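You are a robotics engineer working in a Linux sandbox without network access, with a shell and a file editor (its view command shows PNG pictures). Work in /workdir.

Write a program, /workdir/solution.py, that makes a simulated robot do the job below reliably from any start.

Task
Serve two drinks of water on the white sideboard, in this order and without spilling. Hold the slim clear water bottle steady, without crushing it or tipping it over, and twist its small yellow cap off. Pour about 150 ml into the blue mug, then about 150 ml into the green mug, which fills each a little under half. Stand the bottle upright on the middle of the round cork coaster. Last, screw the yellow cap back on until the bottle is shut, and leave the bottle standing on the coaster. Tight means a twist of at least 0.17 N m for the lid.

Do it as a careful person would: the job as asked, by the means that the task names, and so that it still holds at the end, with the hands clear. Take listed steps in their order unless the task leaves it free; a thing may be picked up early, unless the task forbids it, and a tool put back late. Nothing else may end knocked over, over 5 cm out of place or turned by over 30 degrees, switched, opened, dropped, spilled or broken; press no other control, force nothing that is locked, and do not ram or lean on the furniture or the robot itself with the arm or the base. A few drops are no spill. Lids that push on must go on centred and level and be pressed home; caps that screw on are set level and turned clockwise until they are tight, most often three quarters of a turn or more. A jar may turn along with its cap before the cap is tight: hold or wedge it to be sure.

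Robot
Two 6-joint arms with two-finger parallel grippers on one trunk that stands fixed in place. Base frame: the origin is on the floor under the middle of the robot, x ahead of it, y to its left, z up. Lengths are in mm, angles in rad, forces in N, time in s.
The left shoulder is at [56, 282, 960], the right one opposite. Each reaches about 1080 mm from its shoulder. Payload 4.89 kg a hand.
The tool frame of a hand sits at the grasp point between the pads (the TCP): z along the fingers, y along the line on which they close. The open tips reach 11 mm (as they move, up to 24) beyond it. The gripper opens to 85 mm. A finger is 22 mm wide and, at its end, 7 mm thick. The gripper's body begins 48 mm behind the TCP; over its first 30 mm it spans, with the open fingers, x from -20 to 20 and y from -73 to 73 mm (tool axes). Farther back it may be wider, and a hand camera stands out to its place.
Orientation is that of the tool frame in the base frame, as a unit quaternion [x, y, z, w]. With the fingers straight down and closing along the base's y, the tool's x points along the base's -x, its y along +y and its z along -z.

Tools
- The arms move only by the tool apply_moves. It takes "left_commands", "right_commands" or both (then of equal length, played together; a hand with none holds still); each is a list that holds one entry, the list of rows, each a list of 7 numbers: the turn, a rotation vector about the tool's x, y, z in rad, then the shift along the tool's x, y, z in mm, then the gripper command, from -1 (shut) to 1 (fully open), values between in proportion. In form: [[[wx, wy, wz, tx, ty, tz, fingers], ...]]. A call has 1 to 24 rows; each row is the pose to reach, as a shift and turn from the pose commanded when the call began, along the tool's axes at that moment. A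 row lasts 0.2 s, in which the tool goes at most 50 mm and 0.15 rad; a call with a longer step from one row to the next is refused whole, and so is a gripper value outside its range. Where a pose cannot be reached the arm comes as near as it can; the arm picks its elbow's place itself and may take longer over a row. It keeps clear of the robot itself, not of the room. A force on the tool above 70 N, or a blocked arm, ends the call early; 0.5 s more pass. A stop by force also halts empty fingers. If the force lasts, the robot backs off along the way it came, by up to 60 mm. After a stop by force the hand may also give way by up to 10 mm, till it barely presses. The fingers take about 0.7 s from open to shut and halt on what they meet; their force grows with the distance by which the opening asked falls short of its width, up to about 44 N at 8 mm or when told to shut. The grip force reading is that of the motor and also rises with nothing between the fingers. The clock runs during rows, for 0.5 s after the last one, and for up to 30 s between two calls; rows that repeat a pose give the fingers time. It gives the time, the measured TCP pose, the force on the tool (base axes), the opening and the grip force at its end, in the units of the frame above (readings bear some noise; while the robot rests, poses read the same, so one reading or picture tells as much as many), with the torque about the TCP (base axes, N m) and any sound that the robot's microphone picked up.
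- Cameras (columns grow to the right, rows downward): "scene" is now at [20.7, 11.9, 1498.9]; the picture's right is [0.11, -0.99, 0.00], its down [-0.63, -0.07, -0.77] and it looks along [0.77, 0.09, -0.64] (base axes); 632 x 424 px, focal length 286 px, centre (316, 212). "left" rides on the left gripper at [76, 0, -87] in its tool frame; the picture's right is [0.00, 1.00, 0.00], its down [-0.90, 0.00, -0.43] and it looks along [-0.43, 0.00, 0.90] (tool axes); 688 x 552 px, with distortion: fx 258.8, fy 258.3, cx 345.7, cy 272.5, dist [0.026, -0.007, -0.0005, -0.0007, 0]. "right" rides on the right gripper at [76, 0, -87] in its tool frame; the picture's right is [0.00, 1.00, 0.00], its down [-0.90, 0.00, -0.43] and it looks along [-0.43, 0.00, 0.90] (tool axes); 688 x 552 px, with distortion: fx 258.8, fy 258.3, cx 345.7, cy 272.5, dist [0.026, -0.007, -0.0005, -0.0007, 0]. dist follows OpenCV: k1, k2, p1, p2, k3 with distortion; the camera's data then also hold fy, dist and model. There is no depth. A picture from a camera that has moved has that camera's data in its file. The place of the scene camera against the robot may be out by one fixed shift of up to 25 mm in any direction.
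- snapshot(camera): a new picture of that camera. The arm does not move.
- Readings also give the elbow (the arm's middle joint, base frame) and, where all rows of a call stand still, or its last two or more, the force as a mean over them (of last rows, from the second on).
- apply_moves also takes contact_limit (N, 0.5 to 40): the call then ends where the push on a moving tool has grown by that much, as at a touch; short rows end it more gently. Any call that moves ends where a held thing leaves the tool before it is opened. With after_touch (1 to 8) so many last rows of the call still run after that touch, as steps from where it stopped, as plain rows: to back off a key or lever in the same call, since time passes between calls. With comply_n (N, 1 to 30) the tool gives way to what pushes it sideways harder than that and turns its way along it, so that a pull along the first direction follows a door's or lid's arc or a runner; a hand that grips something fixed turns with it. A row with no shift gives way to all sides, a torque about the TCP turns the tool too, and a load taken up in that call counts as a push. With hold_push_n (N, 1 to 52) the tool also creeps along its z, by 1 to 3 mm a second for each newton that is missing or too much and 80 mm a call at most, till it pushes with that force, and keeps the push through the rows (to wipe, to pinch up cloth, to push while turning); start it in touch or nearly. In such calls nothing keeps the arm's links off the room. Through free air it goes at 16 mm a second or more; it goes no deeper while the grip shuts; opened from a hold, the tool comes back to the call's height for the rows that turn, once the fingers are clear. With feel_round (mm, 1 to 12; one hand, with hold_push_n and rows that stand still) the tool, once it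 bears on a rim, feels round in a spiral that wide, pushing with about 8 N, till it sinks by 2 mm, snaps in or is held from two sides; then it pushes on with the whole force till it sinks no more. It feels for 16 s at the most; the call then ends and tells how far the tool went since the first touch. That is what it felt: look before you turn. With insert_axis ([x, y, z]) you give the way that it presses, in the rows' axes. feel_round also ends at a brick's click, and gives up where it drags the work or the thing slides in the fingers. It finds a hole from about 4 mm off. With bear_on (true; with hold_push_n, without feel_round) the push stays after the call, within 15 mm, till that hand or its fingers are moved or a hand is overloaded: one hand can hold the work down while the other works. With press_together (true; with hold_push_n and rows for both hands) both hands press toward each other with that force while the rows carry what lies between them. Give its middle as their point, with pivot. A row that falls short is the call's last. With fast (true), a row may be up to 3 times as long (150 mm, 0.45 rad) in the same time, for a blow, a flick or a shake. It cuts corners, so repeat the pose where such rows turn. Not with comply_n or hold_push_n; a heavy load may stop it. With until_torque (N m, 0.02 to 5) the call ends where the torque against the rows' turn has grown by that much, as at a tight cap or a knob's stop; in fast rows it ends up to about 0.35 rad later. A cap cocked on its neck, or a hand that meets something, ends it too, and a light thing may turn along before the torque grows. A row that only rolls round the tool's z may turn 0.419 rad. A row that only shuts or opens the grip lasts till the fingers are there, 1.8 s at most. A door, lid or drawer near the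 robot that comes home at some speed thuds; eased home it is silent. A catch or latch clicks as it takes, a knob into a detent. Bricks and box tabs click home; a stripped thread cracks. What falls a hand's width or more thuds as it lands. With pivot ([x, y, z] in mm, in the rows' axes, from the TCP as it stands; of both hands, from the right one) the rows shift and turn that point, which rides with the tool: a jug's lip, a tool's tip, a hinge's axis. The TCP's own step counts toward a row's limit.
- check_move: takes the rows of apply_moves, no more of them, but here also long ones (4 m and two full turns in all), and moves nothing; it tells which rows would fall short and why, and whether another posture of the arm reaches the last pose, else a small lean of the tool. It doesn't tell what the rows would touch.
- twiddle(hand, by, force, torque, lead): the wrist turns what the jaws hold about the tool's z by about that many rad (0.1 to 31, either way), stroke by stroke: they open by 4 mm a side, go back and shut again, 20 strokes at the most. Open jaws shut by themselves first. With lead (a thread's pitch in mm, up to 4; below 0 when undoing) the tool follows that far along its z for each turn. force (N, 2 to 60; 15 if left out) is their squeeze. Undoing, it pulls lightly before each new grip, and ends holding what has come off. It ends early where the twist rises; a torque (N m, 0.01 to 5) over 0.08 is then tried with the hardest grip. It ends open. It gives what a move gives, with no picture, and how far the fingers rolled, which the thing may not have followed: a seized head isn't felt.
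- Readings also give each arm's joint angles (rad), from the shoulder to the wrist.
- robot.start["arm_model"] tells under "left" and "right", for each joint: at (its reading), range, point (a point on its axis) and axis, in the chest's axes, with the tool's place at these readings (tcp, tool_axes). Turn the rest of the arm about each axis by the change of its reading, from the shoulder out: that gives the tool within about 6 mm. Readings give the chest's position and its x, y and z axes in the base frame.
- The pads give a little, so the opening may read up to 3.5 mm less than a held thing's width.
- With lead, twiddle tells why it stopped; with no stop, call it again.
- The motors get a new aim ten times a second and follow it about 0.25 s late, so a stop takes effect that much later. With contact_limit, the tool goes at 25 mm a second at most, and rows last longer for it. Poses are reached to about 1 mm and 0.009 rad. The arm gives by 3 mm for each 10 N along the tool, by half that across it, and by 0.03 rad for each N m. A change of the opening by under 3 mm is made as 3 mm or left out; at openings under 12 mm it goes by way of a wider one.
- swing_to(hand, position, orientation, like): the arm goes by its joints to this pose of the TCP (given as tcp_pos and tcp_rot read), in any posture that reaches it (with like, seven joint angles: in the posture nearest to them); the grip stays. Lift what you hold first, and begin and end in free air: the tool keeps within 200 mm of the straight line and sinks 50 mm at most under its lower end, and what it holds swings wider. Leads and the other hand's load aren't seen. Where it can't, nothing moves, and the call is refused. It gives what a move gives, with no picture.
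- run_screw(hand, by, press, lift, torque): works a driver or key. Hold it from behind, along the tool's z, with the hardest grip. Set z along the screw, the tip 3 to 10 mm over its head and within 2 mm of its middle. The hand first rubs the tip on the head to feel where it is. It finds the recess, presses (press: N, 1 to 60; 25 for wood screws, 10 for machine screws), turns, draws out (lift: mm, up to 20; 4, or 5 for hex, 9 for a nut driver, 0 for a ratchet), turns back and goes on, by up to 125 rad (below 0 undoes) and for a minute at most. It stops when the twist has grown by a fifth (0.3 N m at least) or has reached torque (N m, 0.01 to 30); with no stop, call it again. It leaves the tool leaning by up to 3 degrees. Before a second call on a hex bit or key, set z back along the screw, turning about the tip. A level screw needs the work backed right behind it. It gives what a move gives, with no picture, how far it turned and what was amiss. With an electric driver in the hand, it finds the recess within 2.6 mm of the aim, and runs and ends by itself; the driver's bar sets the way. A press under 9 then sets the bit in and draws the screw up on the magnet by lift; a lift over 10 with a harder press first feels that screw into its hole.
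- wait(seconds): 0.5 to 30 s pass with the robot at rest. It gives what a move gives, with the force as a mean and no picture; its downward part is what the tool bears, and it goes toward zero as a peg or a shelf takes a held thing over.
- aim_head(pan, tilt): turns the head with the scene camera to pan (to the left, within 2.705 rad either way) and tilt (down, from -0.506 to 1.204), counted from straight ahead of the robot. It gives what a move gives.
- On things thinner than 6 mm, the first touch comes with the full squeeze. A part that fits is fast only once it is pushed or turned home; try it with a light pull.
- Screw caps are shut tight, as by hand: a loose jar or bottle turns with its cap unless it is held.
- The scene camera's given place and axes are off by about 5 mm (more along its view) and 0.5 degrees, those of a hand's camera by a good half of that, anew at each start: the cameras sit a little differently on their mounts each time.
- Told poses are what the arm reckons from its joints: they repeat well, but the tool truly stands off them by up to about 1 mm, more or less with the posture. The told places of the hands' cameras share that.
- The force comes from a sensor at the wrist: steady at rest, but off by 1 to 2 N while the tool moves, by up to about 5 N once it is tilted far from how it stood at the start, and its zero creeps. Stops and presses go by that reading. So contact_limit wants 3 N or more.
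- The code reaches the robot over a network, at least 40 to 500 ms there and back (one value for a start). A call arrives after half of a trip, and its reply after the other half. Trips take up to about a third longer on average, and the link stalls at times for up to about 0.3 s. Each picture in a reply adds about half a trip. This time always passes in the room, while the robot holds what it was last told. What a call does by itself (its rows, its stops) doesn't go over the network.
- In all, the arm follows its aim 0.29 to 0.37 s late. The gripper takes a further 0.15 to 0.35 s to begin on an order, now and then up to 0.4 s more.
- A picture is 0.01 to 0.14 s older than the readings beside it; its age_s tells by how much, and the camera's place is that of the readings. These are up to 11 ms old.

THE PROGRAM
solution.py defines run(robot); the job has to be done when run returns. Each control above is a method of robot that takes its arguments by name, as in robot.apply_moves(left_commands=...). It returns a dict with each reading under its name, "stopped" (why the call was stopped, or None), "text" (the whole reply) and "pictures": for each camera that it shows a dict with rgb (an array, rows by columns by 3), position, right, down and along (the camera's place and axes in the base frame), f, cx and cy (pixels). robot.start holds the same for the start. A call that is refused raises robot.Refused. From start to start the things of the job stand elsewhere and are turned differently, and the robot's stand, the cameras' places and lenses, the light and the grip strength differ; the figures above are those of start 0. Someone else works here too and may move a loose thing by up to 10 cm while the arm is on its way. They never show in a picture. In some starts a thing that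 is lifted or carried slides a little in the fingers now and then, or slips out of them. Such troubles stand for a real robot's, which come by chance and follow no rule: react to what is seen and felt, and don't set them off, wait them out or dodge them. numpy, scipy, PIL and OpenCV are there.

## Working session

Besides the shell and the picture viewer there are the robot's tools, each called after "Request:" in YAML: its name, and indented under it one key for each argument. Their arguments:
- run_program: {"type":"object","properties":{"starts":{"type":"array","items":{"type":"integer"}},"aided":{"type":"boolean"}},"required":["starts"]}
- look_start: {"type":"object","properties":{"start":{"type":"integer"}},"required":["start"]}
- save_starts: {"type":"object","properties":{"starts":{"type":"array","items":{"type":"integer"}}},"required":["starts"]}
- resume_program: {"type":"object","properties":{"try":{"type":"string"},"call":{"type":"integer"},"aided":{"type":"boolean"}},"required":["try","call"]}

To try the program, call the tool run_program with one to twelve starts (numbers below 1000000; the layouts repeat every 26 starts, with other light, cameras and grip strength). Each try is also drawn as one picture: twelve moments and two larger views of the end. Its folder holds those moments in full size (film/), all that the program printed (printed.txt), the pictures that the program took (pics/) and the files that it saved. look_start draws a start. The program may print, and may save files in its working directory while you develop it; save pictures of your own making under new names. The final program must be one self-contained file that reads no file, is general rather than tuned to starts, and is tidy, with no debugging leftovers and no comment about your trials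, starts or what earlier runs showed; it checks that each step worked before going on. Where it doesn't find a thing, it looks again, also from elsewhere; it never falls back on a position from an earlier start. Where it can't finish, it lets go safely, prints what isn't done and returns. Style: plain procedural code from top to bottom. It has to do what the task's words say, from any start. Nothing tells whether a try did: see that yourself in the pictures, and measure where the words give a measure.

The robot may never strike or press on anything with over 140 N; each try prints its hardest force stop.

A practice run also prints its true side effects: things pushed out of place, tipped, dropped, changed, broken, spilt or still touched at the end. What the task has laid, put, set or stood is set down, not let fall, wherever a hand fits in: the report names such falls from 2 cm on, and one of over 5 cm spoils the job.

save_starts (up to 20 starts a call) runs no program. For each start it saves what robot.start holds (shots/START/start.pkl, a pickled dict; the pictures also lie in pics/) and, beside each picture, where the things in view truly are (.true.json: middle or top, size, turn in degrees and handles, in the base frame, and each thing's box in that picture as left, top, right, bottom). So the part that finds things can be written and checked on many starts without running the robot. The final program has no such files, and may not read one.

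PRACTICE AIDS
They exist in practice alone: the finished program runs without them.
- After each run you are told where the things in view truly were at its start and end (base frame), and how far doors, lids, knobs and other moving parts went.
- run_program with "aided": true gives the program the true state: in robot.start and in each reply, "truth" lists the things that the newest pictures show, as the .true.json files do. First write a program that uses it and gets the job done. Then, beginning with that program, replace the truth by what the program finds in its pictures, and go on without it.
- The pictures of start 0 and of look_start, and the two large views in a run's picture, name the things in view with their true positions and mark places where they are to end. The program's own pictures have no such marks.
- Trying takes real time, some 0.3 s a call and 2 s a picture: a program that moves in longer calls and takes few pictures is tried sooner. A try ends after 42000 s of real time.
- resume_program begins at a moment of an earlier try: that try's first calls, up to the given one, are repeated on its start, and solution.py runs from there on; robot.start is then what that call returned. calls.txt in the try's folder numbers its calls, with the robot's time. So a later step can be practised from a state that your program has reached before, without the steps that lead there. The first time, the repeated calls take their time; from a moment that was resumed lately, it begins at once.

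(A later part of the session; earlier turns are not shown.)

```bash
cd /workdir && cat src/d_*.py src/e_*.py src/f_*.py
```

```text
# ---------------------------------------------------------------- planning

def is_level(axes):
    return axes[..., 2, 2] > -0.5


def is_upright(axes):
    return axes[2, 0] > 0.99


def arm_posture(hand, positions, axes):
    """The joint angles for tool poses, and the reach to spare (below 0: out of reach)."""
    side, fingers = SIDE[hand], axes[..., 2]
    flip = np.where(is_level(axes), -1.0, 1.0)
    wrist = positions - HAND_LENGTH * fingers - SHOULDER[hand]
    radius = np.linalg.norm(wrist[..., :2], axis=-1)
    yaw = bearing(wrist) + side * np.arcsin(np.minimum(ARM_OFFSET / radius, 1))
    across = heading(yaw + np.pi / 2)
    link = np.cross(fingers, across)
    sine = np.linalg.norm(link, axis=-1)
    link = link * (flip / sine)[..., None]
    end = wrist - WRIST_LINK * link
    out, up = (end * heading(yaw)).sum(-1), end[..., 2]
    stretch = np.hypot(out, up)
    cosine = (stretch ** 2 - UPPER_ARM ** 2 - FOREARM ** 2) / (2 * UPPER_ARM * FOREARM)
    elbow = np.arccos(np.clip(cosine, -1, 1))
    lift = np.arctan2(out, up) - np.arctan2(np.sin(elbow), UPPER_ARM / FOREARM + np.cos(elbow))
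    pitch = lift + elbow + np.arctan2(link[..., 2], (link * heading(yaw)).sum(-1))
    bend = flip * np.arccos(-side * (fingers * across).sum(-1))
    roll = -side * np.arctan2((link * axes[..., 1]).sum(-1), -(link * axes[..., 0]).sum(-1))
    spare = np.min([UPPER_ARM + FOREARM - stretch, radius - 250, 300 * (sine - 0.4)], axis=0)
    return np.stack([-side * yaw, lift, 0 * lift, elbow, pitch, bend, roll], -1), spare


def within_reach(hand, positions, axes):
    """The poses, drawn in toward the shoulder until the arm can take them."""
    step = -5 * heading(bearing(positions - SHOULDER[hand]))
    spare = arm_posture(hand, positions + np.multiply.outer(np.arange(30), step), axes)[1]
    return positions + (spare > 10).argmax(0)[..., None] * step, axes


def middles_of(balls, positions, axes):
    return positions[..., None, :] + balls[:, :3] @ np.swapaxes(axes, -1, -2)


def arm_balls(hand, positions, axes, balls=HAND_BALLS):
    """For each pose, the middles of balls that cover the arm from its elbow on, and their radii."""
    angles = arm_posture(hand, positions, axes)[0]
    ahead, lift, bend = heading(-SIDE[hand] * angles[..., 0]), angles[..., 1:2], angles[..., 3:4]
    links = [UPPER_ARM * (np.sin(lift) * ahead + np.cos(lift) * UP),
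             FOREARM * (np.sin(lift + bend) * ahead + np.cos(lift + bend) * UP),
             ARM_OFFSET * SIDE[hand] * np.cross(ahead, UP)]
    joints = [*SHOULDER[hand] + np.cumsum(links, 0), positions - HAND_LENGTH * axes[..., 2]]
    arm = np.linspace(joints[:-1], joints[1:], 6, axis=-2)
    middles = np.concatenate([*arm, middles_of(balls, positions, axes)], -2)
    return middles, np.r_[np.full(18, ARM_RADIUS), balls[:, 3]]


def on_board(job, points):
    return (points - job["corner"]) @ job["board axes"]


def board_places(job, ahead, across):
    return job["corner"] + grid(ahead, across, [0]) @ job["board axes"].T


def whole_board(job):
    return board_places(job, np.arange(0, BOARD_DEPTH, 3), np.arange(-1000, 0, 3))


def tea_corner(job):
    """Boxes round the white tea things, which begin only beyond the things of the job."""
    things = on_board(job, np.array(list(job["places"].values())))
    boxes = []
    for x, y, deep, wide, rounding, height in TEA_CORNER:
        beside = things[things[:, 0] > x - deep - 55, 1]
        boxes.append([x, min([y, *(beside - wide - 55)]), deep, wide, rounding, height])
    return boxes


def gaps(job, points):
    """For each point and obstacle: how far the point is beside it and how far above it."""
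    boxes = [BOARD, WALL, *job["clutter"]]
    for name, foot in job["places"].items():
        for shift, radius, height in BULK.get(name, []):
            x, y, _ = on_board(job, foot + shift * job["handles"].get(name, 0))
            boxes.append([x, y, 0, 0, radius, height])
    boxes, points = np.array(boxes), on_board(job, points)
    outside = np.maximum(abs(points[..., None, :2] - boxes[:, :2]) - boxes[:, 2:4], 0)
    beside = np.hypot(outside[..., 0], outside[..., 1]) - boxes[:, 4]
    return np.maximum(beside, 0), points[..., 2:] - boxes[:, 5]


def room_at(job, hand, positions, axes, balls):
    """For each pose, the least of the reach to spare and the gaps to things on the sideboard."""
    middles, radii = arm_balls(hand, positions, axes, balls)
    beside, above = gaps(job, middles)
    gap = np.hypot(beside, np.maximum(above, 0))[..., 1:] - radii[:, None]
    return np.minimum(gap.min((-1, -2)), arm_posture(hand, positions, axes)[1])


def lift_needed(job, positions, axes, balls, margin):
    """For each pose, how far it has to rise to clear everything by a margin."""
    beside, above = gaps(job, middles_of(balls, positions, axes))
    overlap = (balls[:, 3:] + margin) ** 2 - beside ** 2
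    return np.where(overlap > 0, np.sqrt(abs(overlap)) - above, -np.inf).max((-1, -2))


def with_bottle_at(job, *feet):
    """The job, with a standing bottle as an obstacle at each of these places."""
    posts = [[*on_board(job, foot)[:2], 0, 0, radius, height]
             for foot in feet for _, radius, height in BULK["bottle"]]
    return dict(job, clutter=job["clutter"] + posts)


def without_cap(job):
    return dict(job, places={name: foot for name, foot in job["places"].items() if name != "cap"})


def slide(job):
    """How far the bottle was last seen to have slid or swung in the fingers."""
    return max(abs(job["hold"][0] + GRIP_HEIGHT), abs(job["hold"][2]) / 2)


def along_bottle(job, heights):
    """Points of the held bottle's axis in the tool frame. If it has slid, it leans about the pads."""
    points = job["hold"] + np.multiply.outer(heights, [1.0, 0, 0])
    if slide(job) > 4:
        points[..., 1:] *= points[..., :1] / (job["hold"][0] + CAP_SEAT)
    return points


def laden_balls(job):
    """The balls of a hand and of the bottle that it holds."""
    middles = along_bottle(job, BOTTLE_BALLS[:, 0]) + BOTTLE_BALLS[:, :3] * [0, 1, 1]
    return np.vstack([HAND_BALLS, np.column_stack([middles, BOTTLE_BALLS[:, 3]])])


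def plan_side_grip(job, hand, foot):
    """The yaw at which a level hand best gets to and from a standing bottle, and its room."""
    turns = np.linspace(-1, 1, 41)
    yaws = bearing(foot - SHOULDER[hand]) + turns
    backs = np.linspace(0, STANDOFF, 3)[:, None, None] * heading(yaws)
    room = room_at(job, hand, foot + UP * GRIP_HEIGHT - backs, level_hand(yaws), HAND_BALLS).min(0)
    best = (np.minimum(room, 30) - 8 * abs(turns)).argmax()
    return yaws[best], room[best]


def cap_yaw(foot):
    return bearing(foot - SHOULDER["right"])


def cap_grip(foot, yaw, lean):
    """The pose in which the finger tips hold a cap whose lower edge is at this foot."""
    axes = down_hand(yaw, lean)
    return foot + UP * (2.5 + 11 * np.sin(abs(lean))) - 22 * axes[..., 2], axes


def perch(foot, yaw, lean):
    """The pose from which a hand's camera sees a place past whatever the hand holds."""
    positions, axes = cap_grip(foot, yaw, lean)
    return positions - axes @ [15, 0, 55], axes


def corner_grip(middle, yaw, lean, corner):
    """The pose in which a corner (1 or -1) of the finger tips holds a cap by its middle."""
    axes = down_hand(yaw, lean)
    return middle - axes @ [7 * corner, 0, 21.4], axes


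def room_over_cap(job, foot, lean=0.0, half_stroke=np.pi, turn=0.0):
    yaws = cap_yaw(foot) + turn + np.linspace(-half_stroke, half_stroke, 9)
    return min(room_at(job, "right", *poses, HAND_BALLS).min()
               for poses in (cap_grip(foot + UP * 10, yaws, lean), perch(foot, yaws, lean)))


def room_between_arms(job, cap, bottle, lean, turn=0.0):
    """The gap between the arms as the left holds the bottle and the right goes down to the cap."""
    axes = level_hand(plan_side_grip(job, "left", bottle)[0])
    left, radii = arm_balls("left", bottle + UP * GRIP_HEIGHT, axes)
    heights, turns = grid(np.linspace(-55, SAFE_HEIGHT, 9), [-0.5, 0, 0.5]).T
    yaws = cap_yaw(cap) + turn + turns * (heights > -20)
    right = arm_balls("right", *perch(cap + np.outer(heights, UP), yaws, lean))[0]
    return (np.linalg.norm(right[:, :, None] - left, axis=-1) - radii - radii[:, None]).min() - 8


def plan_cap_grip(job, lean, turn):
    """The lean and turn nearest to the given ones with room at the lying cap, and that room."""
    cap, bottle = job["places"]["cap"], job["places"]["open bottle"]
    crowded = with_bottle_at(without_cap(job), bottle)
    turns = sorted(turn - np.arange(-1.4, 2.3, 0.2), key=lambda other: abs(other - turn))
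    plans = []
    for lean, turn in itertools.product((lean, 0.3, -0.3, 0.6, -0.6), np.clip(turns, -2.2, 2.2)):
        perches = perch(cap, cap_yaw(cap) + turn + np.array([-0.5, 0.5]), lean)
        room = min(room_over_cap(crowded, cap, lean, 0.0, turn),
                   *room_at(crowded, "right", *perches, HAND_BALLS))
        if job["holder"]:
            room = min(room, room_between_arms(job, cap, bottle, lean, turn))
        plans.append((lean, turn, room))
        if room >= 0:
            break
    return max(plans, key=lambda plan: plan[2])


def plan_cap_turning(job, foot):
    """The yaw at which the right hand can best turn a cap over at a place, and its room."""
    crowded = with_bottle_at(job, job["places"]["open bottle"])
    yaws = cap_yaw(foot) + np.linspace(-2.2, 2.2, 31)
    room = np.min([room_at(crowded, "right", *corner_grip(foot + UP * up, yaws, lean, 0), HAND_BALLS)
                   for up, lean in grid([8, 50], np.linspace(-1, 1, 5) * np.pi / 4)], 0)
    return yaws[room.argmax()], room.max()


def plan_twist(job, foot):
    """The least lean, and half a stroke, with which the right hand can turn a cap there."""
    for lean, half_stroke in ((0.0, 1.5), (0.2, 0.8), (0.3, 0.7), (0.4, 0.6), (0.52, 0.5)):
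        if room_over_cap(job, foot, lean, half_stroke) > 10:
            return lean, half_stroke
    raise RuntimeError("the right hand can't reach the top of the bottle")


def free_spot(job, near, room_for):
    """A bare spot on the front of the sideboard, near a point, that leaves room, or None."""
    spots = board_places(job, np.arange(45, 241, 15), np.arange(-840, -59, 15))
    bare = gaps(job, spots)[0][:, 1:].min(1)
    room = np.minimum(np.minimum(bare, on_board(job, spots)[:, 0]) - 35, 25)
    detour = 0.02 * flat_distance(spots, near)
    checked = set()
    while (best := np.where(room > 3, room - detour, -np.inf).argmax()) not in checked:
        room[best] = min(room[best], room_for(spots[best]))
        checked.add(best)
    return spots[best] if room[best] > 3 else None


def plan_cap_spot(job):
    """A spot for the cap, if possible one that the right hand gets at while the bottle is held."""
    job = without_cap(job)
    bottle, coaster = job["places"][job["bottle"]], job["places"]["coaster"]
    crowded = with_bottle_at(job, bottle, coaster)
    lean = plan_twist(job, coaster + UP * (COASTER_HEIGHT + CAP_SEAT))[0]
    now, later = (bottle, 0.0), (coaster, lean)
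    for holds in ([now, later], [later], [now], []):
        spot = free_spot(job, coaster - [0, 150, 0], lambda foot: min(
            room_over_cap(crowded, foot, 0.0, 0.2), room_over_cap(crowded, foot, lean, 0.5),
            *(room_between_arms(job, foot, *hold) for hold in holds)))
        if spot is not None:
            return spot
    raise RuntimeError("there is no free spot for the cap")


def detours(job, start, goal):
    """Paths between two points by way of one or two corners over the sideboard."""
    shifts = grid([0, -55, -110, -190], [0, -100, 100], [0]) @ job["board axes"].T
    near = [(end + shifts)[on_board(job, end + shifts)[:, 0] > min(35, on_board(job, end)[0] - 1)]
            for end in (start, goal)]
    anywhere = board_places(job, np.arange(40, 341, 60), np.arange(-760, -39, 60))
    first, second = np.swapaxes([*itertools.product(*near), *zip(anywhere, anywhere)], 0, 1)
    legs = np.array([first - start, second - first, goal - second])
    lengths = flat_distance(legs, 0) + 1e-6
    gone = np.linspace(0, lengths.sum(0), 36)[:, None] - lengths.cumsum(0) + lengths
    return start + (np.clip(gone / lengths, 0, 1)[..., None] * legs).sum(1)


def plan_route(job, goal, goal_axes):
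    """Poses that carry the upright bottle to a pose, low and round things or else over them."""
    hand = job["holder"]
    start, start_axes = tool_pose(job, hand)
    balls = laden_balls(job)
    ends, end_axes = np.array([start, goal]), np.array([start_axes, goal_axes])
    wanted = min(room_at(job, hand, ends + UP * 10, end_axes, balls).min(), 20)
    turns = wrap(bearing(end_axes[..., 2]) - bearing(ends - SHOULDER[hand]))
    paths = np.pad(detours(job, start, goal), [(2, 2), (0, 0), (0, 0)], mode="edge")
    gone = flat_distance(np.diff(paths, axis=0, prepend=paths[:1]), 0).cumsum(0) + 1e-6
    axes = level_hand(bearing(paths - SHOULDER[hand]) + np.interp(gone / gone[-1], [0, 1], turns))
    routes = []
    for height in (28, 52, 75, 125, 170):
        level = job["corner"][2] - job["hold"][0] + height
        paths[..., 2] = np.pad(np.full(len(paths) - 4, level), 3, mode="linear_ramp",
                               end_values=ends[:, 2])[1:-1, None]
        reached = within_reach(hand, paths, axes)[0]
        room = room_at(job, hand, reached, axes, balls).min(0)
        cost = gone[-1] + 10 * height + 200 * np.maximum(wanted - room, 0)
        best = cost.argmin()
        routes.append((cost[best], room[best], list(zip(reached[:, best], axes[:, best]))))
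        if room[best] > wanted - 1:
            break
    _, room, poses = min(routes, key=lambda route: route[0])
    need(room > min(1, wanted - 3), "there is no clear way for the bottle")
    return poses + [(goal, goal_axes)]


def water_left(tilt, head):
    """What the tilted bottle holds when the water stands so high above the low point of its lip."""
    along = np.arange(0.5, LIP_HEIGHT)
    radius = np.interp(along, *BOTTLE_INSIDE)
    shore = LIP_RADIUS + ((along - LIP_HEIGHT) * np.cos(tilt) - head) / np.sin(tilt)
    angle = 2 * np.arccos(np.clip(shore / radius, -1, 1))
    return (radius ** 2 * (angle - np.sin(angle))).sum() / 2000


def tilt_for(water, rate):
    """The tilt at which a bottle with this much water runs at a rate (ml/s), as over a weir."""
    tilts = np.linspace(1.9, 0.5, 141)
    return np.interp(water, [water_left(tilt, np.sqrt(rate / 0.318)) for tilt in tilts], tilts)


def pour_poses(job, name, yaw, way, tilts, margin=9.0):
    """Poses that tilt the bottle sideways to a mug, its lip as low as can be, and their heights."""
    steps = np.linspace(0, 1.8, 46)
    upright = level_hand(yaw)
    lip = job["hold"] + [LIP_HEIGHT, way * LIP_RADIUS, 0]

    def at_rim(angles):
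        axes = upright @ rotation(np.outer(way * angles, [0, 0, 1]))
        back = np.outer(np.interp(angles, [0, 0.8], [80, 12]), way * upright[:, 1])
        return job["places"][name] + UP * MUG_HEIGHT - back - axes @ lip, axes

    lifts = lift_needed(job, *at_rim(steps), laden_balls(job), margin)
    lifts = np.interp(tilts, steps, np.maximum.accumulate(lifts[::-1])[::-1])
    positions, axes = at_rim(np.asarray(tilts))
    return positions + np.outer(lifts, UP), axes, lifts


def plan_pour(job, name):
    """The yaw of the hand and the way of its roll that give the water the shortest fall."""
    hand = job["holder"]
    tilts = [0, 0.4, 0.8, tilt_for(job["water"], 0), tilt_for(job["water"] - DRINK, POUR_RATE)]
    plans = []
    for turn, way in grid(np.linspace(-1, 1, 41), [-1, 1]):
        yaw = bearing(job["places"][name] - SHOULDER[hand]) + turn
        positions, axes, lifts = pour_poses(job, name, yaw, way, tilts)
        roomy_lifts = pour_poses(job, name, yaw, way, tilts, 22.0)[2]
        spare = arm_posture(hand, positions, axes)[1].min()
        if spare > 4 and lifts[-1] < 90:
            cost = lifts[3:].sum() + 0.1 * (lifts + roomy_lifts).sum() + 10 * abs(turn)
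            plans.append((cost - 0.5 * min(spare, 30), yaw, way))
    return min(plans)[1:] if plans else None


# ---------------------------------------------------------------- moving

def need(condition, trouble):
    if not condition:
        raise RuntimeError(trouble)


def reading(job, hand, name):
    return np.array(job["now"][f"{hand}_{name}"])


def tool_pose(job, hand):
    axes = Rotation.from_quat(reading(job, hand, "tcp_rot")).as_matrix()
    return reading(job, hand, "tcp_pos"), axes


def is_holding(job, hand):
    return reading(job, hand, "finger_gap") > job["opening"][hand] + 1.2


def steps_to(position, axes, goal, goal_axes):
    """The fewest rows that lead from one pose to another."""
    turn = turn_between(axes, goal_axes)
    count = int(max(np.linalg.norm(goal - position) / 49, np.linalg.norm(turn) / 0.145)) + 1
    return [(position + (goal - position) * part, axes @ rotation(turn * part))
            for part in np.arange(1, count + 1) / count]


def play(job, hand, poses, **options):
    """Move through poses, one to a row. Gives the reason if the move was stopped.

    A stop for a lost load doesn't count while the fingers show that they still hold it.
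    """
    poses = list(poses)
    for _ in range(40):
        position, axes = tool_pose(job, hand)
        poses = steps_to(position, axes, *poses[0]) + poses[1:]
        rows = [[*turn_between(axes, a), *(p - position) @ axes, job["opening"][hand] / 42.5 - 1]
                for p, a in poses[:24]]
        options[f"{hand}_commands"] = [np.round(rows, 6).tolist()]
        job["now"] = job["robot"].apply_moves(**options)
        stopped = job["now"]["stopped"]
        alarm = re.search(r"row (\d+) \((\w+) hand\): the held thing left", stopped or "")
        if stopped and not (alarm and (is_holding(job, alarm[2]) or job["opening"][alarm[2]] > 60)):
            return stopped
        poses = poses[max(int(alarm[1]) - 1, 1) if alarm else 24:]
        if not poses:
            return None
    return stopped


def travel(job, hand, poses, pace=1.0):
    """Move smoothly through poses, and make sure that the hand arrives."""
    positions, axes = (np.array(part) for part in zip(tool_pose(job, hand), *poses))
    turns = Rotation.from_matrix(axes)
    rows = np.maximum(np.linalg.norm(np.diff(positions, axis=0), axis=1) / 45,
                      (turns[:-1].inv() * turns[1:]).magnitude() / 0.14) / pace
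    marks = np.r_[0, np.cumsum(rows + 1e-6)]
    calls = int(marks[-1] // 21) + 1
    speeds = np.tile(np.convolve(np.ones(int(marks[-1] / calls) + 1), [1, 1, 1]), calls)
    times = np.minimum(np.cumsum(speeds) / speeds.sum(), 1) * marks[-1]
    path = np.column_stack([np.interp(times, marks, column) for column in positions.T])
    stopped = play(job, hand, zip(path, Slerp(marks, turns)(times).as_matrix()))
    need(not stopped, stopped)
    need(np.linalg.norm(tool_pose(job, hand)[0] - path[-1]) < 8, f"the {hand} hand fell short")


def settle(job, hand, position, axes):
    """Go to a nearby pose as exactly as the arm can."""
    for _ in range(4):
        travel(job, hand, [(position, axes)], 0.4)
        if np.linalg.norm(tool_pose(job, hand)[0] - position) < 0.7:
            break


def aloft(job, position, height=SAFE_HEIGHT):
    return np.r_[position[:2], max(position[2], job["corner"][2] + height)]


def below(job, hand):
    return np.r_[tool_pose(job, hand)[0][:2], job["corner"][2]]


def hand_turn(hand, position, axes):
    """How far a hand that points down is turned from the line of its arm."""
    return wrap(bearing(-axes[:, 0]) - bearing(position - SHOULDER[hand]))


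def hop(job, hand, position, axes, height=SAFE_HEIGHT):
    """Go to a pose by way of the free air above the sideboard, without winding up the wrist."""
    corners = [within_reach(hand, aloft(job, place, height), frame)
               for place, frame in (tool_pose(job, hand), (position, axes))]
    turns = [hand_turn(hand, *corner) for corner in corners]
    if not is_level(axes) and np.ptp(turns) > 2:
        middle = (corners[0][0] + corners[1][0]) / 2
        yaw = bearing(middle - SHOULDER[hand]) + np.mean(turns)
        corners.insert(1, within_reach(hand, middle, down_hand(yaw)))
    travel(job, hand, corners + [(position, axes)])


def is_idle(job, hand):
    position, axes = tool_pose(job, hand)
    return not is_level(axes) and position[2] > job["corner"][2] + SAFE_HEIGHT + 10


def way_out(job, hand, clear_of=()):
    """How far to its side a hand has to keep, to be well clear of the other hand's work."""
    work = [tool_pose(job, OTHER[hand])[0], *clear_of]
    return max(SIDE[hand] * place[1] for place in work) + HANDS_APART


def rest(job, hand, level=False, clear_of=()):
    """Take a hand aloft and to its side, its fingers level or down."""
    side, out = SIDE[hand], max(way_out(job, hand, clear_of), 270)
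    place = np.array([580, side * out, job["corner"][2] + SAFE_HEIGHT + 50])
    poses = {False: (place, down_hand(-side * out / 900, 0.45)),
             True: (place + [60, 60 * side, 0], level_hand(-0.2 * side))}
    position, axes = tool_pose(job, hand)
    was_level = bool(is_level(axes))
    if np.linalg.norm(poses[was_level][0] - position) > 30:
        hop(job, hand, *poses[was_level])
    if was_level != level:
        position, axes = poses[level]
        job["now"] = job["robot"].swing_to(
            hand=hand, position=position.tolist(),
            orientation=Rotation.from_matrix(axes).as_quat().tolist(),
            like=arm_posture(hand, position, axes)[0].tolist())


def make_way(job, hand, places):
    """Take the other hand out of the way of a hand that is about to go to some places."""
    if is_idle(job, OTHER[hand]):
        rest(job, OTHER[hand], clear_of=places)


def set_fingers(job, hand, opening):
    job["opening"][hand] = opening
    play(job, hand, [tool_pose(job, hand)] * 3)


def lower_to_touch(job, hand, depth, force):
    position, axes = tool_pose(job, hand)
    poses = [(position - UP * down, axes) for down in np.linspace(0, depth, 25)[1:]]
    need(play(job, hand, poses, contact_limit=force), f"the {hand} hand felt nothing under its load")


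# ---------------------------------------------------------------- looking round

def look(job, hand):
    view = as_view(job["robot"].snapshot(camera=hand)["pictures"][hand])
    if job["mounts"][hand] is None and job["opening"][hand] == 85:
        job["mounts"][hand] = fit_mount(view, *tool_pose(job, hand))
    return view if job["mounts"][hand] is None else shifted(view, job["mounts"][hand])


def survey(job):
    """Find the sideboard and all that stands on it, from as many lookouts as it takes."""
    anywhere = grid(np.arange(450, 1200, 8), np.arange(-750, 750, 8), np.arange(740, 920, 10))
    views = []
    for (x, y, z), yaw, lean in LOOKOUTS:
        for hand, side in SIDE.items():
            travel(job, hand, [([x, side * y, z], down_hand(side * yaw, lean))])
        views += [look(job, hand) for hand in SIDE]
        if len(views) < 4:
            continue
        feet = [find(views, name, anywhere, True) for name in (*MUGS, "coaster")]
        if any(foot is None for foot in feet):
            continue
        job["corner"], job["board axes"] = find_sideboard(views, np.median(feet, axis=0)[2] - 1)
        places = {name: find(views, name, whole_board(job))
                  for name in (*MUGS, "coaster", "shut bottle")}
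        if all(foot is not None for foot in places.values()):
            job["places"] = places
            job["handles"] = {name: find_handle(views, name, places[name]) for name in MUGS}
            job["clutter"] = find_clutter(views, job["corner"], job["board axes"]) + tea_corner(job)
            return
    raise RuntimeError("the bottle, a mug or the coaster is not to be seen")


def track(job, views, name):
    """Find a thing again, where it was or else farther off. Tells whether it was seen."""
    old = job["places"][name]
    near, wide = around(old, 6, 1.5), whole_board(job) if name == "cap" else around(old, 120, 2.5)
    if name == "open bottle":
        feet = (find_rim(views, name, *search) for search in ((wide, 0.9), (near, 0.35)))
    else:
        feet = (find(views, name, search) for search in (near, wide))
    for foot in feet:
        if foot is not None:
            job["places"][name] = foot
            if name in MUGS and flat_distance(foot, old) > 12:
                job["handles"][name] = find_handle(views, name, foot)
            return True
    return False


def search_from_above(job, hand, name):
    """Look for a thing with an idle hand, from either side of its last place."""
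    place = aloft(job, job["places"][name])
    views = []
    for turn in (-0.5, 0.5):
        axes = down_hand(bearing(place - SHOULDER[hand]) + turn, 0.15)
        position = place - 50 * heading(bearing(axes[:, 2]))
        if not is_idle(job, OTHER[hand]):
            position[1] = SIDE[hand] * max(SIDE[hand] * position[1], way_out(job, hand))
        make_way(job, hand, [position])
        hop(job, hand, *within_reach(hand, position, axes))
        views.append(look(job, hand))
    rest(job, hand)
    return track(job, views, name)


def look_again(job, wanted=None):
    """Bring all places up to date, and tell whether any has changed.

    If the wanted thing isn't in view, the idle hands look for it from elsewhere.
    """
    names = {*MUGS, "coaster", wanted} - {None}
    before = dict(job["places"])
    views = [look(job, hand) for hand in SIDE]
    job["seen"] = {name for name in names if track(job, views, name)}
    for hand in ("right", "left"):
        if wanted in names - job["seen"] and is_idle(job, hand):
            job["seen"] |= {wanted} if search_from_above(job, hand, wanted) else set()
    return any(flat_distance(job["places"][name], before[name]) > 12 for name in names)


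def find_in_hand(job, view):
    """The bottle's foot in the frame of the hand, as if it hung straight from its neck, or None."""
    position, axes = tool_pose(job, job["holder"])
    squash = np.ones(3)
    if job["bottle"] == "open bottle":
        squash[1] = (reading(job, job["holder"], "finger_gap") + 1.2) / BOTTLE_WIDTH
    feet = around(-UP * GRIP_HEIGHT, 20, 2, np.arange(-40, 20, 1.5))
    for swing in (0.0, -0.33, 0.33):
        hand_axes = level_hand(0.0) @ rotation([0.0, swing, 0.0])
        righted = hand_axes @ axes.T
        upright = dict(view, position=righted @ (view["position"] - position) / squash,
                       axes=squash[:, None] * righted @ view["axes"])
        foot = find([upright], job["bottle"], feet, True)
        if foot is not None:
            return (foot + UP * CAP_SEAT) @ hand_axes - [CAP_SEAT, 0, 0]
    return None


def measure_hold(job):
    """See how the bottle sits in the fingers. Gives the view."""
    view = look(job, job["holder"])
    hold = find_in_hand(job, view)
    need(hold is not None, "the bottle has slipped in the fingers")
    job["hold"] = hold
    return view


def water_in_bottle(job):
    """The amount of water in the upright held bottle, from its level, or None."""
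    view = measure_hold(job)
    position, axes = tool_pose(job, job["holder"])
    heights = np.arange(0.125, 185, 0.25)
    radii = np.interp(heights, *BOTTLE_INSIDE)
    amounts = np.cumsum(np.pi * radii ** 2) / 4000
    enough = amounts > 2 * DRINK
    middles = position + along_bottle(job, heights) @ axes.T
    best, contrast = find_water_line(view, middles[enough], radii[enough] - 1, np.pi)
    return amounts[enough][best] if contrast > 0.45 else None


def water_in_mug(job, name, least):
    """The amount of water in the mug under the bottle, from its level on the far wall, or None."""
    amounts = np.arange(max(least, 30.0), 280.0)
    heights = MUG_FLOOR + 1000 * amounts / (np.pi * MUG_INSIDE ** 2)
    middles = job["places"][name] + np.outer(heights, UP)
    best, contrast = find_water_line(look(job, job["holder"]), middles, MUG_INSIDE, 0.7)
    return amounts[best] if contrast > 0.65 else None
```

```bash
cd /workdir && cat src/g_*.py src/h_*.py src/j_*.py
```

```text
# ---------------------------------------------------------------- the bottle

def reach_round_bottle(job, hand):
    """Bring a hand's open fingers round the standing bottle, from the side."""
    name = job["bottle"]
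    look_again(job, name)
    make_way(job, hand, [job["places"][name]])
    rest(job, hand, level=True)
    for _ in range(4):
        need(name in job["seen"], "the bottle is not to be seen")
        foot = job["places"][name]
        yaw, room = plan_side_grip(job, hand, foot)
        need(room > 1, "there is no room for the hand beside the bottle")
        standoff, axes = foot + UP * GRIP_HEIGHT - STANDOFF * heading(yaw), level_hand(yaw)
        hop(job, hand, standoff + UP * 140, axes)
        if not look_again(job, name) and name in job["seen"]:
            need(not play(job, hand, [(standoff, axes)], contact_limit=8), "the hand met something")
            need(centre_on_bottle(job, hand), "the bottle isn't where the hand comes for it")
            return
    raise RuntimeError("the things don't stay where they are")


def centre_on_bottle(job, hand):
    """Put the grasp point on the axis of the bottle just ahead. Tells whether it was seen there."""
    name = job["bottle"]
    axes = level_hand(bearing(tool_pose(job, hand)[1][:, 2]))
    for _ in range(2):
        feet = around(job["places"][name], 14, 1.5, np.arange(-6, 7))
        foot = find([look(job, hand)], name, feet, True)
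        if foot is None:
            return False
        job["places"][name] = foot
        position, goal = tool_pose(job, hand)[0], foot + UP * GRIP_HEIGHT
        in_line = goal + axes[:, 2] * ((position - goal) @ axes[:, 2])
        travel(job, hand, [(in_line, axes), (goal, axes)], 0.3)
    return True


def grip_bottle(job, hand):
    """Close the fingers step by step, till they hold the soft bottle without crushing it."""
    for opening in (66, 57, 54):
        set_fingers(job, hand, opening)
        job["now"] = job["robot"].wait(seconds=0.7)
        if opening < 60 and reading(job, hand, "grip_force") > 8:
            break
    need(reading(job, hand, "finger_gap") > opening + 0.8, "the fingers missed the bottle")
    job["holder"] = hand
    measure_hold(job)


def take_bottle(job, hand):
    reach_round_bottle(job, hand)
    grip_bottle(job, hand)


def carry(job, goal, axes):
    """Carry the upright bottle to a pose. If it stood, first see that it comes up with the hand."""
    hand, route = job["holder"], plan_route(job, goal, axes)
    make_way(job, hand, [position for position, _ in route])
    if not job["lifted"]:
        job["lifted"] = True
        travel(job, hand, route[:3], 0.4)
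        measure_hold(job)
        if slide(job) > 10:
            set_bottle_down(job, job["places"][job["bottle"]])
            raise RuntimeError("the bottle slid down as it was lifted")
        route = route[3:]
    travel(job, hand, route, 0.6)


def carry_over(job, foot):
    """Carry the bottle to a place and hold it just above."""
    axes = level_hand(plan_side_grip(job, job["holder"], foot)[0])
    carry(job, foot + UP * 20 - axes @ job["hold"], axes)


def stand_nearby(job, room_for):
    """Stand the bottle on a near spot that leaves enough room, and keep hold of it."""
    hand = job["holder"]
    spot = free_spot(job, tool_pose(job, hand)[0],
                     lambda foot: min(plan_side_grip(job, hand, foot)[1], room_for(foot)))
    need(spot is not None, "there is no free spot for the bottle")
    carry_over(job, spot)
    set_bottle_down(job, spot)


def set_bottle_down(job, foot):
    """Lower the bottle on to a place just below it, right it if it leans, and keep hold of it."""
    hand = job["holder"]
    axes = level_hand(bearing(tool_pose(job, hand)[1][:, 2]))
    measure_hold(job)
    to_foot = axes @ along_bottle(job, 0)
    settle(job, hand, foot + UP * 6 - to_foot, axes)
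    lower_to_touch(job, hand, 18, 5)
    position = tool_pose(job, hand)[0]
    job["places"][job["bottle"]], job["lifted"] = position + to_foot, False
    if abs(lean := to_foot @ axes[:, 2]) > 15:
        travel(job, hand, [(position + lean * axes[:, 2], axes)], 0.1)


def grip_afresh(job):
    """Let the standing bottle settle upright, and hold it again."""
    hand, job["holder"] = job["holder"], None
    set_fingers(job, hand, 70)
    set_fingers(job, hand, 85)
    need(centre_on_bottle(job, hand), "the bottle doesn't stand where it was put")
    grip_bottle(job, hand)


def release_bottle(job, hand):
    """Open the fingers and draw the hand back and up."""
    job["holder"] = None
    set_fingers(job, hand, 85)
    position, axes = tool_pose(job, hand)
    ahead = (job["places"][job["bottle"]] - position) @ axes[:, 2]
    if is_upright(axes):
        back = np.clip(STANDOFF - ahead, 0, STANDOFF)
        travel(job, hand, [(position - back * axes[:, 2], axes)], 0.4)
    rest(job, hand)


def hold_firmly(job):
    """See to it that a hand holds the bottle as it should, and grip it anew if it has slid."""
    if job["holder"] is None:
        take_bottle(job, nearer_hand(job))
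    measure_hold(job)
    if slide(job) > 4:
        stand_nearby(job, lambda foot: np.inf)
        grip_afresh(job)


def hand_over(job):
    """Pass the bottle to the other hand by standing it where both can reach it."""
    hand = job["holder"]
    stand_nearby(job, lambda foot: plan_side_grip(job, OTHER[hand], foot)[1])
    release_bottle(job, hand)
    take_bottle(job, OTHER[hand])


def stand_on_coaster(job):
    for _ in range(6):
        hold_firmly(job)
        look_again(job, "coaster")
        if plan_side_grip(job, job["holder"], job["places"]["coaster"])[1] < 5:
            hand_over(job)
        carry_over(job, job["places"]["coaster"] + UP * COASTER_HEIGHT)
        if look_again(job, "coaster"):
            continue
        need("coaster" in job["seen"], "the coaster is not to be seen")
        set_bottle_down(job, job["places"]["coaster"] + UP * COASTER_HEIGHT)
        grip_afresh(job)
        if off_coaster(job) < 5:
            return
    raise RuntimeError("the bottle doesn't come to stand on the middle of the coaster")


def nearer_hand(job):
    return max(SIDE, key=lambda hand: min(plan_side_grip(job, hand, job["places"][job["bottle"]])[1], 5))


def off_coaster(job):
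    return np.linalg.norm((job["places"][job["bottle"]] - job["places"]["coaster"])[:2])


# ---------------------------------------------------------------- pouring

def tilt_bottle(job, name, plan, start, end):
    positions, axes, _ = pour_poses(job, name, *plan, np.linspace(start, end, 20))
    travel(job, job["holder"], zip(positions, axes), 0.6)


def right_bottle(job):
    """Bring a tilted bottle upright, raising it clear of what is under it."""
    hand = job["holder"]
    position, axes = tool_pose(job, hand)
    upright = level_hand(bearing(axes[:, 2]))
    turns = axes @ rotation(np.outer(np.linspace(0, 1, 12), turn_between(axes, upright)))
    lifts = lift_needed(job, position + np.zeros((12, 3)), turns, laden_balls(job), 10)
    if not is_upright(axes):
        travel(job, hand, zip(position + np.outer(np.maximum.accumulate(lifts.clip(0)), UP), turns))


def aim_at_mug(job, name):
    """Bring the half tilted bottle's lip over a mug. Gives the plan of the pour."""
    look_again(job, name)
    for _ in range(5):
        hold_firmly(job)
        plan = plan_pour(job, name)
        if plan is None:
            hand_over(job)
            continue
        positions, axes, _ = pour_poses(job, name, *plan, np.linspace(0, AIM_TILT, 20))
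        carry(job, positions[0], axes[0])
        if look_again(job):
            continue
        travel(job, job["holder"], zip(positions, axes), 0.6)
        foot = find_rim([measure_hold(job)], name, around(job["places"][name], 14, 0.5), 0.25)
        if foot is not None and slide(job) < 9:
            job["places"][name] = foot
            return plan
        travel(job, job["holder"], zip(positions[::-1], axes[::-1]), 0.6)
        look_again(job, name)
    raise RuntimeError(f"the bottle can't be brought over the {name}")


def tip_out(job, name, plan, amount):
    """Pour an amount in one even stream, by tilting on as fast as the bottle empties.

    The emptier and so the flatter the bottle is, the more the stream lags behind the tilt.
    """
    rows = int(np.clip(amount / POUR_RATE / 0.2, 4, 20))
    left = job["water"] - amount
    brink = tilt_for(job["water"] + 25, 0)
    lag = STREAM_LAG * max(2 * DRINK - left, 0)
    running = tilt_for(np.linspace(job["water"], left - lag, rows), amount / (0.2 * rows))
    tilts = np.r_[running[0], running[0], running, running[-1] - 0.13, running[-1] - 0.26]
    tilts = np.minimum(tilts, brink + 0.11 * np.arange(1, len(tilts) + 1))
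    tilt_bottle(job, name, plan, AIM_TILT, brink)
    stopped = play(job, job["holder"], zip(*pour_poses(job, name, *plan, tilts)[:2]))
    need(not stopped, f"the pour was stopped: {stopped}")
    job["water"] = left
    job["served"][name] += amount
    tilt_bottle(job, name, plan, tilts[-1], AIM_TILT)


def gauge_mug(job, name, plan, least):
    """See how much the mug holds, if need be with the camera tilted farther over it."""
    amount = water_in_mug(job, name, least)
    if amount is None:
        tilt_bottle(job, name, plan, AIM_TILT, AIM_TILT + 0.2)
        amount = water_in_mug(job, name, least)
        tilt_bottle(job, name, plan, AIM_TILT + 0.2, AIM_TILT)
    if amount is None:
        print(f"The level in the {name} is not to be seen; going by the bottle's tilt.")
    else:
        job["served"][name] = amount


def pour(job, name):
    """Pour a drink, and top it up if the mug shows that it is short."""
    plan = aim_at_mug(job, name)
    while (before := job["served"][name]) < DRINK - DRINK_SLACK:
        need(job["water"] > DRINK_SLACK, "the bottle is empty")
        tip_out(job, name, plan, DRINK - before)
        gauge_mug(job, name, plan, before + 10)
    print(f"The {name} holds about {job['served'][name]:.0f} ml.")
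    tilt_bottle(job, name, plan, AIM_TILT, 0)


# ---------------------------------------------------------------- the job

def free_cap_hand(job):
    if is_level(tool_pose(job, "right")[1]):
        return
    if holds_cap(job) and job["bottle"] == "open bottle":
        put_cap_down(job)
    elif job["opening"]["right"] < 50:
        let_go_of_cap(job)
    job["opening"]["right"] = 85
    rest(job, "right")


def free_bottle_hand(job):
    if job["lifted"] and is_holding(job, job["holder"]):
        right_bottle(job)
        stand_nearby(job, lambda foot: np.inf)
    elif job["lifted"]:
        job["places"][job["bottle"]], job["lifted"] = below(job, job["holder"]), False
    for hand in SIDE:
        if is_level(tool_pose(job, hand)[1]):
            release_bottle(job, hand)


def leave_bottle(job):
    """Take the hands clear, and see that the shut bottle stands on the middle of the coaster."""
    for _ in range(2):
        free_cap_hand(job)
        free_bottle_hand(job)
        look_again(job, "shut bottle")
        need("shut bottle" in job["seen"], "the shut bottle is not to be seen")
        if off_coaster(job) < 12:
            return
        stand_on_coaster(job)
    raise RuntimeError("the bottle isn't on the middle of the coaster")


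def attempt(job, step, *arguments):
    """Run a step, and tell whether it worked."""
    try:
        step(job, *arguments)
    except (RuntimeError, job["robot"].Refused) as trouble:
        print(f"Trouble: {trouble}")
        return False
    return True


def new_job(robot):
    return {"robot": robot, "now": robot.start, "opening": dict.fromkeys(SIDE, 85),
            "mounts": dict.fromkeys(SIDE), "places": {}, "bottle": "shut bottle", "holder": None,
            "lifted": False, "water": None, "served": dict.fromkeys(MUGS, 0.0)}


def work_through(job, steps):
    """Do the steps in turn. After a trouble, free the hands and do the step again."""
    failures = 0
    while steps and failures < TRIES:
        if attempt(job, *steps[0][1:]):
            steps, failures = steps[1:], 0
            continue
        failures += 1
        keep_hold = job["opening"]["right"] < 30 and failures < TRIES
        if job["places"]:
            attempt(job, free_cap_hand)
        if job["places"] and not keep_hold:
            attempt(job, free_bottle_hand)
    if steps:
        print("Not done:", ", ".join(step[0] for step in steps))


STEPS = [
    ("find the things", survey),
    ("open the bottle", open_bottle),
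    ("fill the blue mug", pour, "blue mug"),
    ("fill the green mug", pour, "green mug"),
    ("stand the bottle on the coaster", stand_on_coaster),
    ("screw the cap on", close_bottle),
    ("leave the bottle on the coaster", leave_bottle),
]


def run(robot):
    work_through(new_job(robot), STEPS)
```

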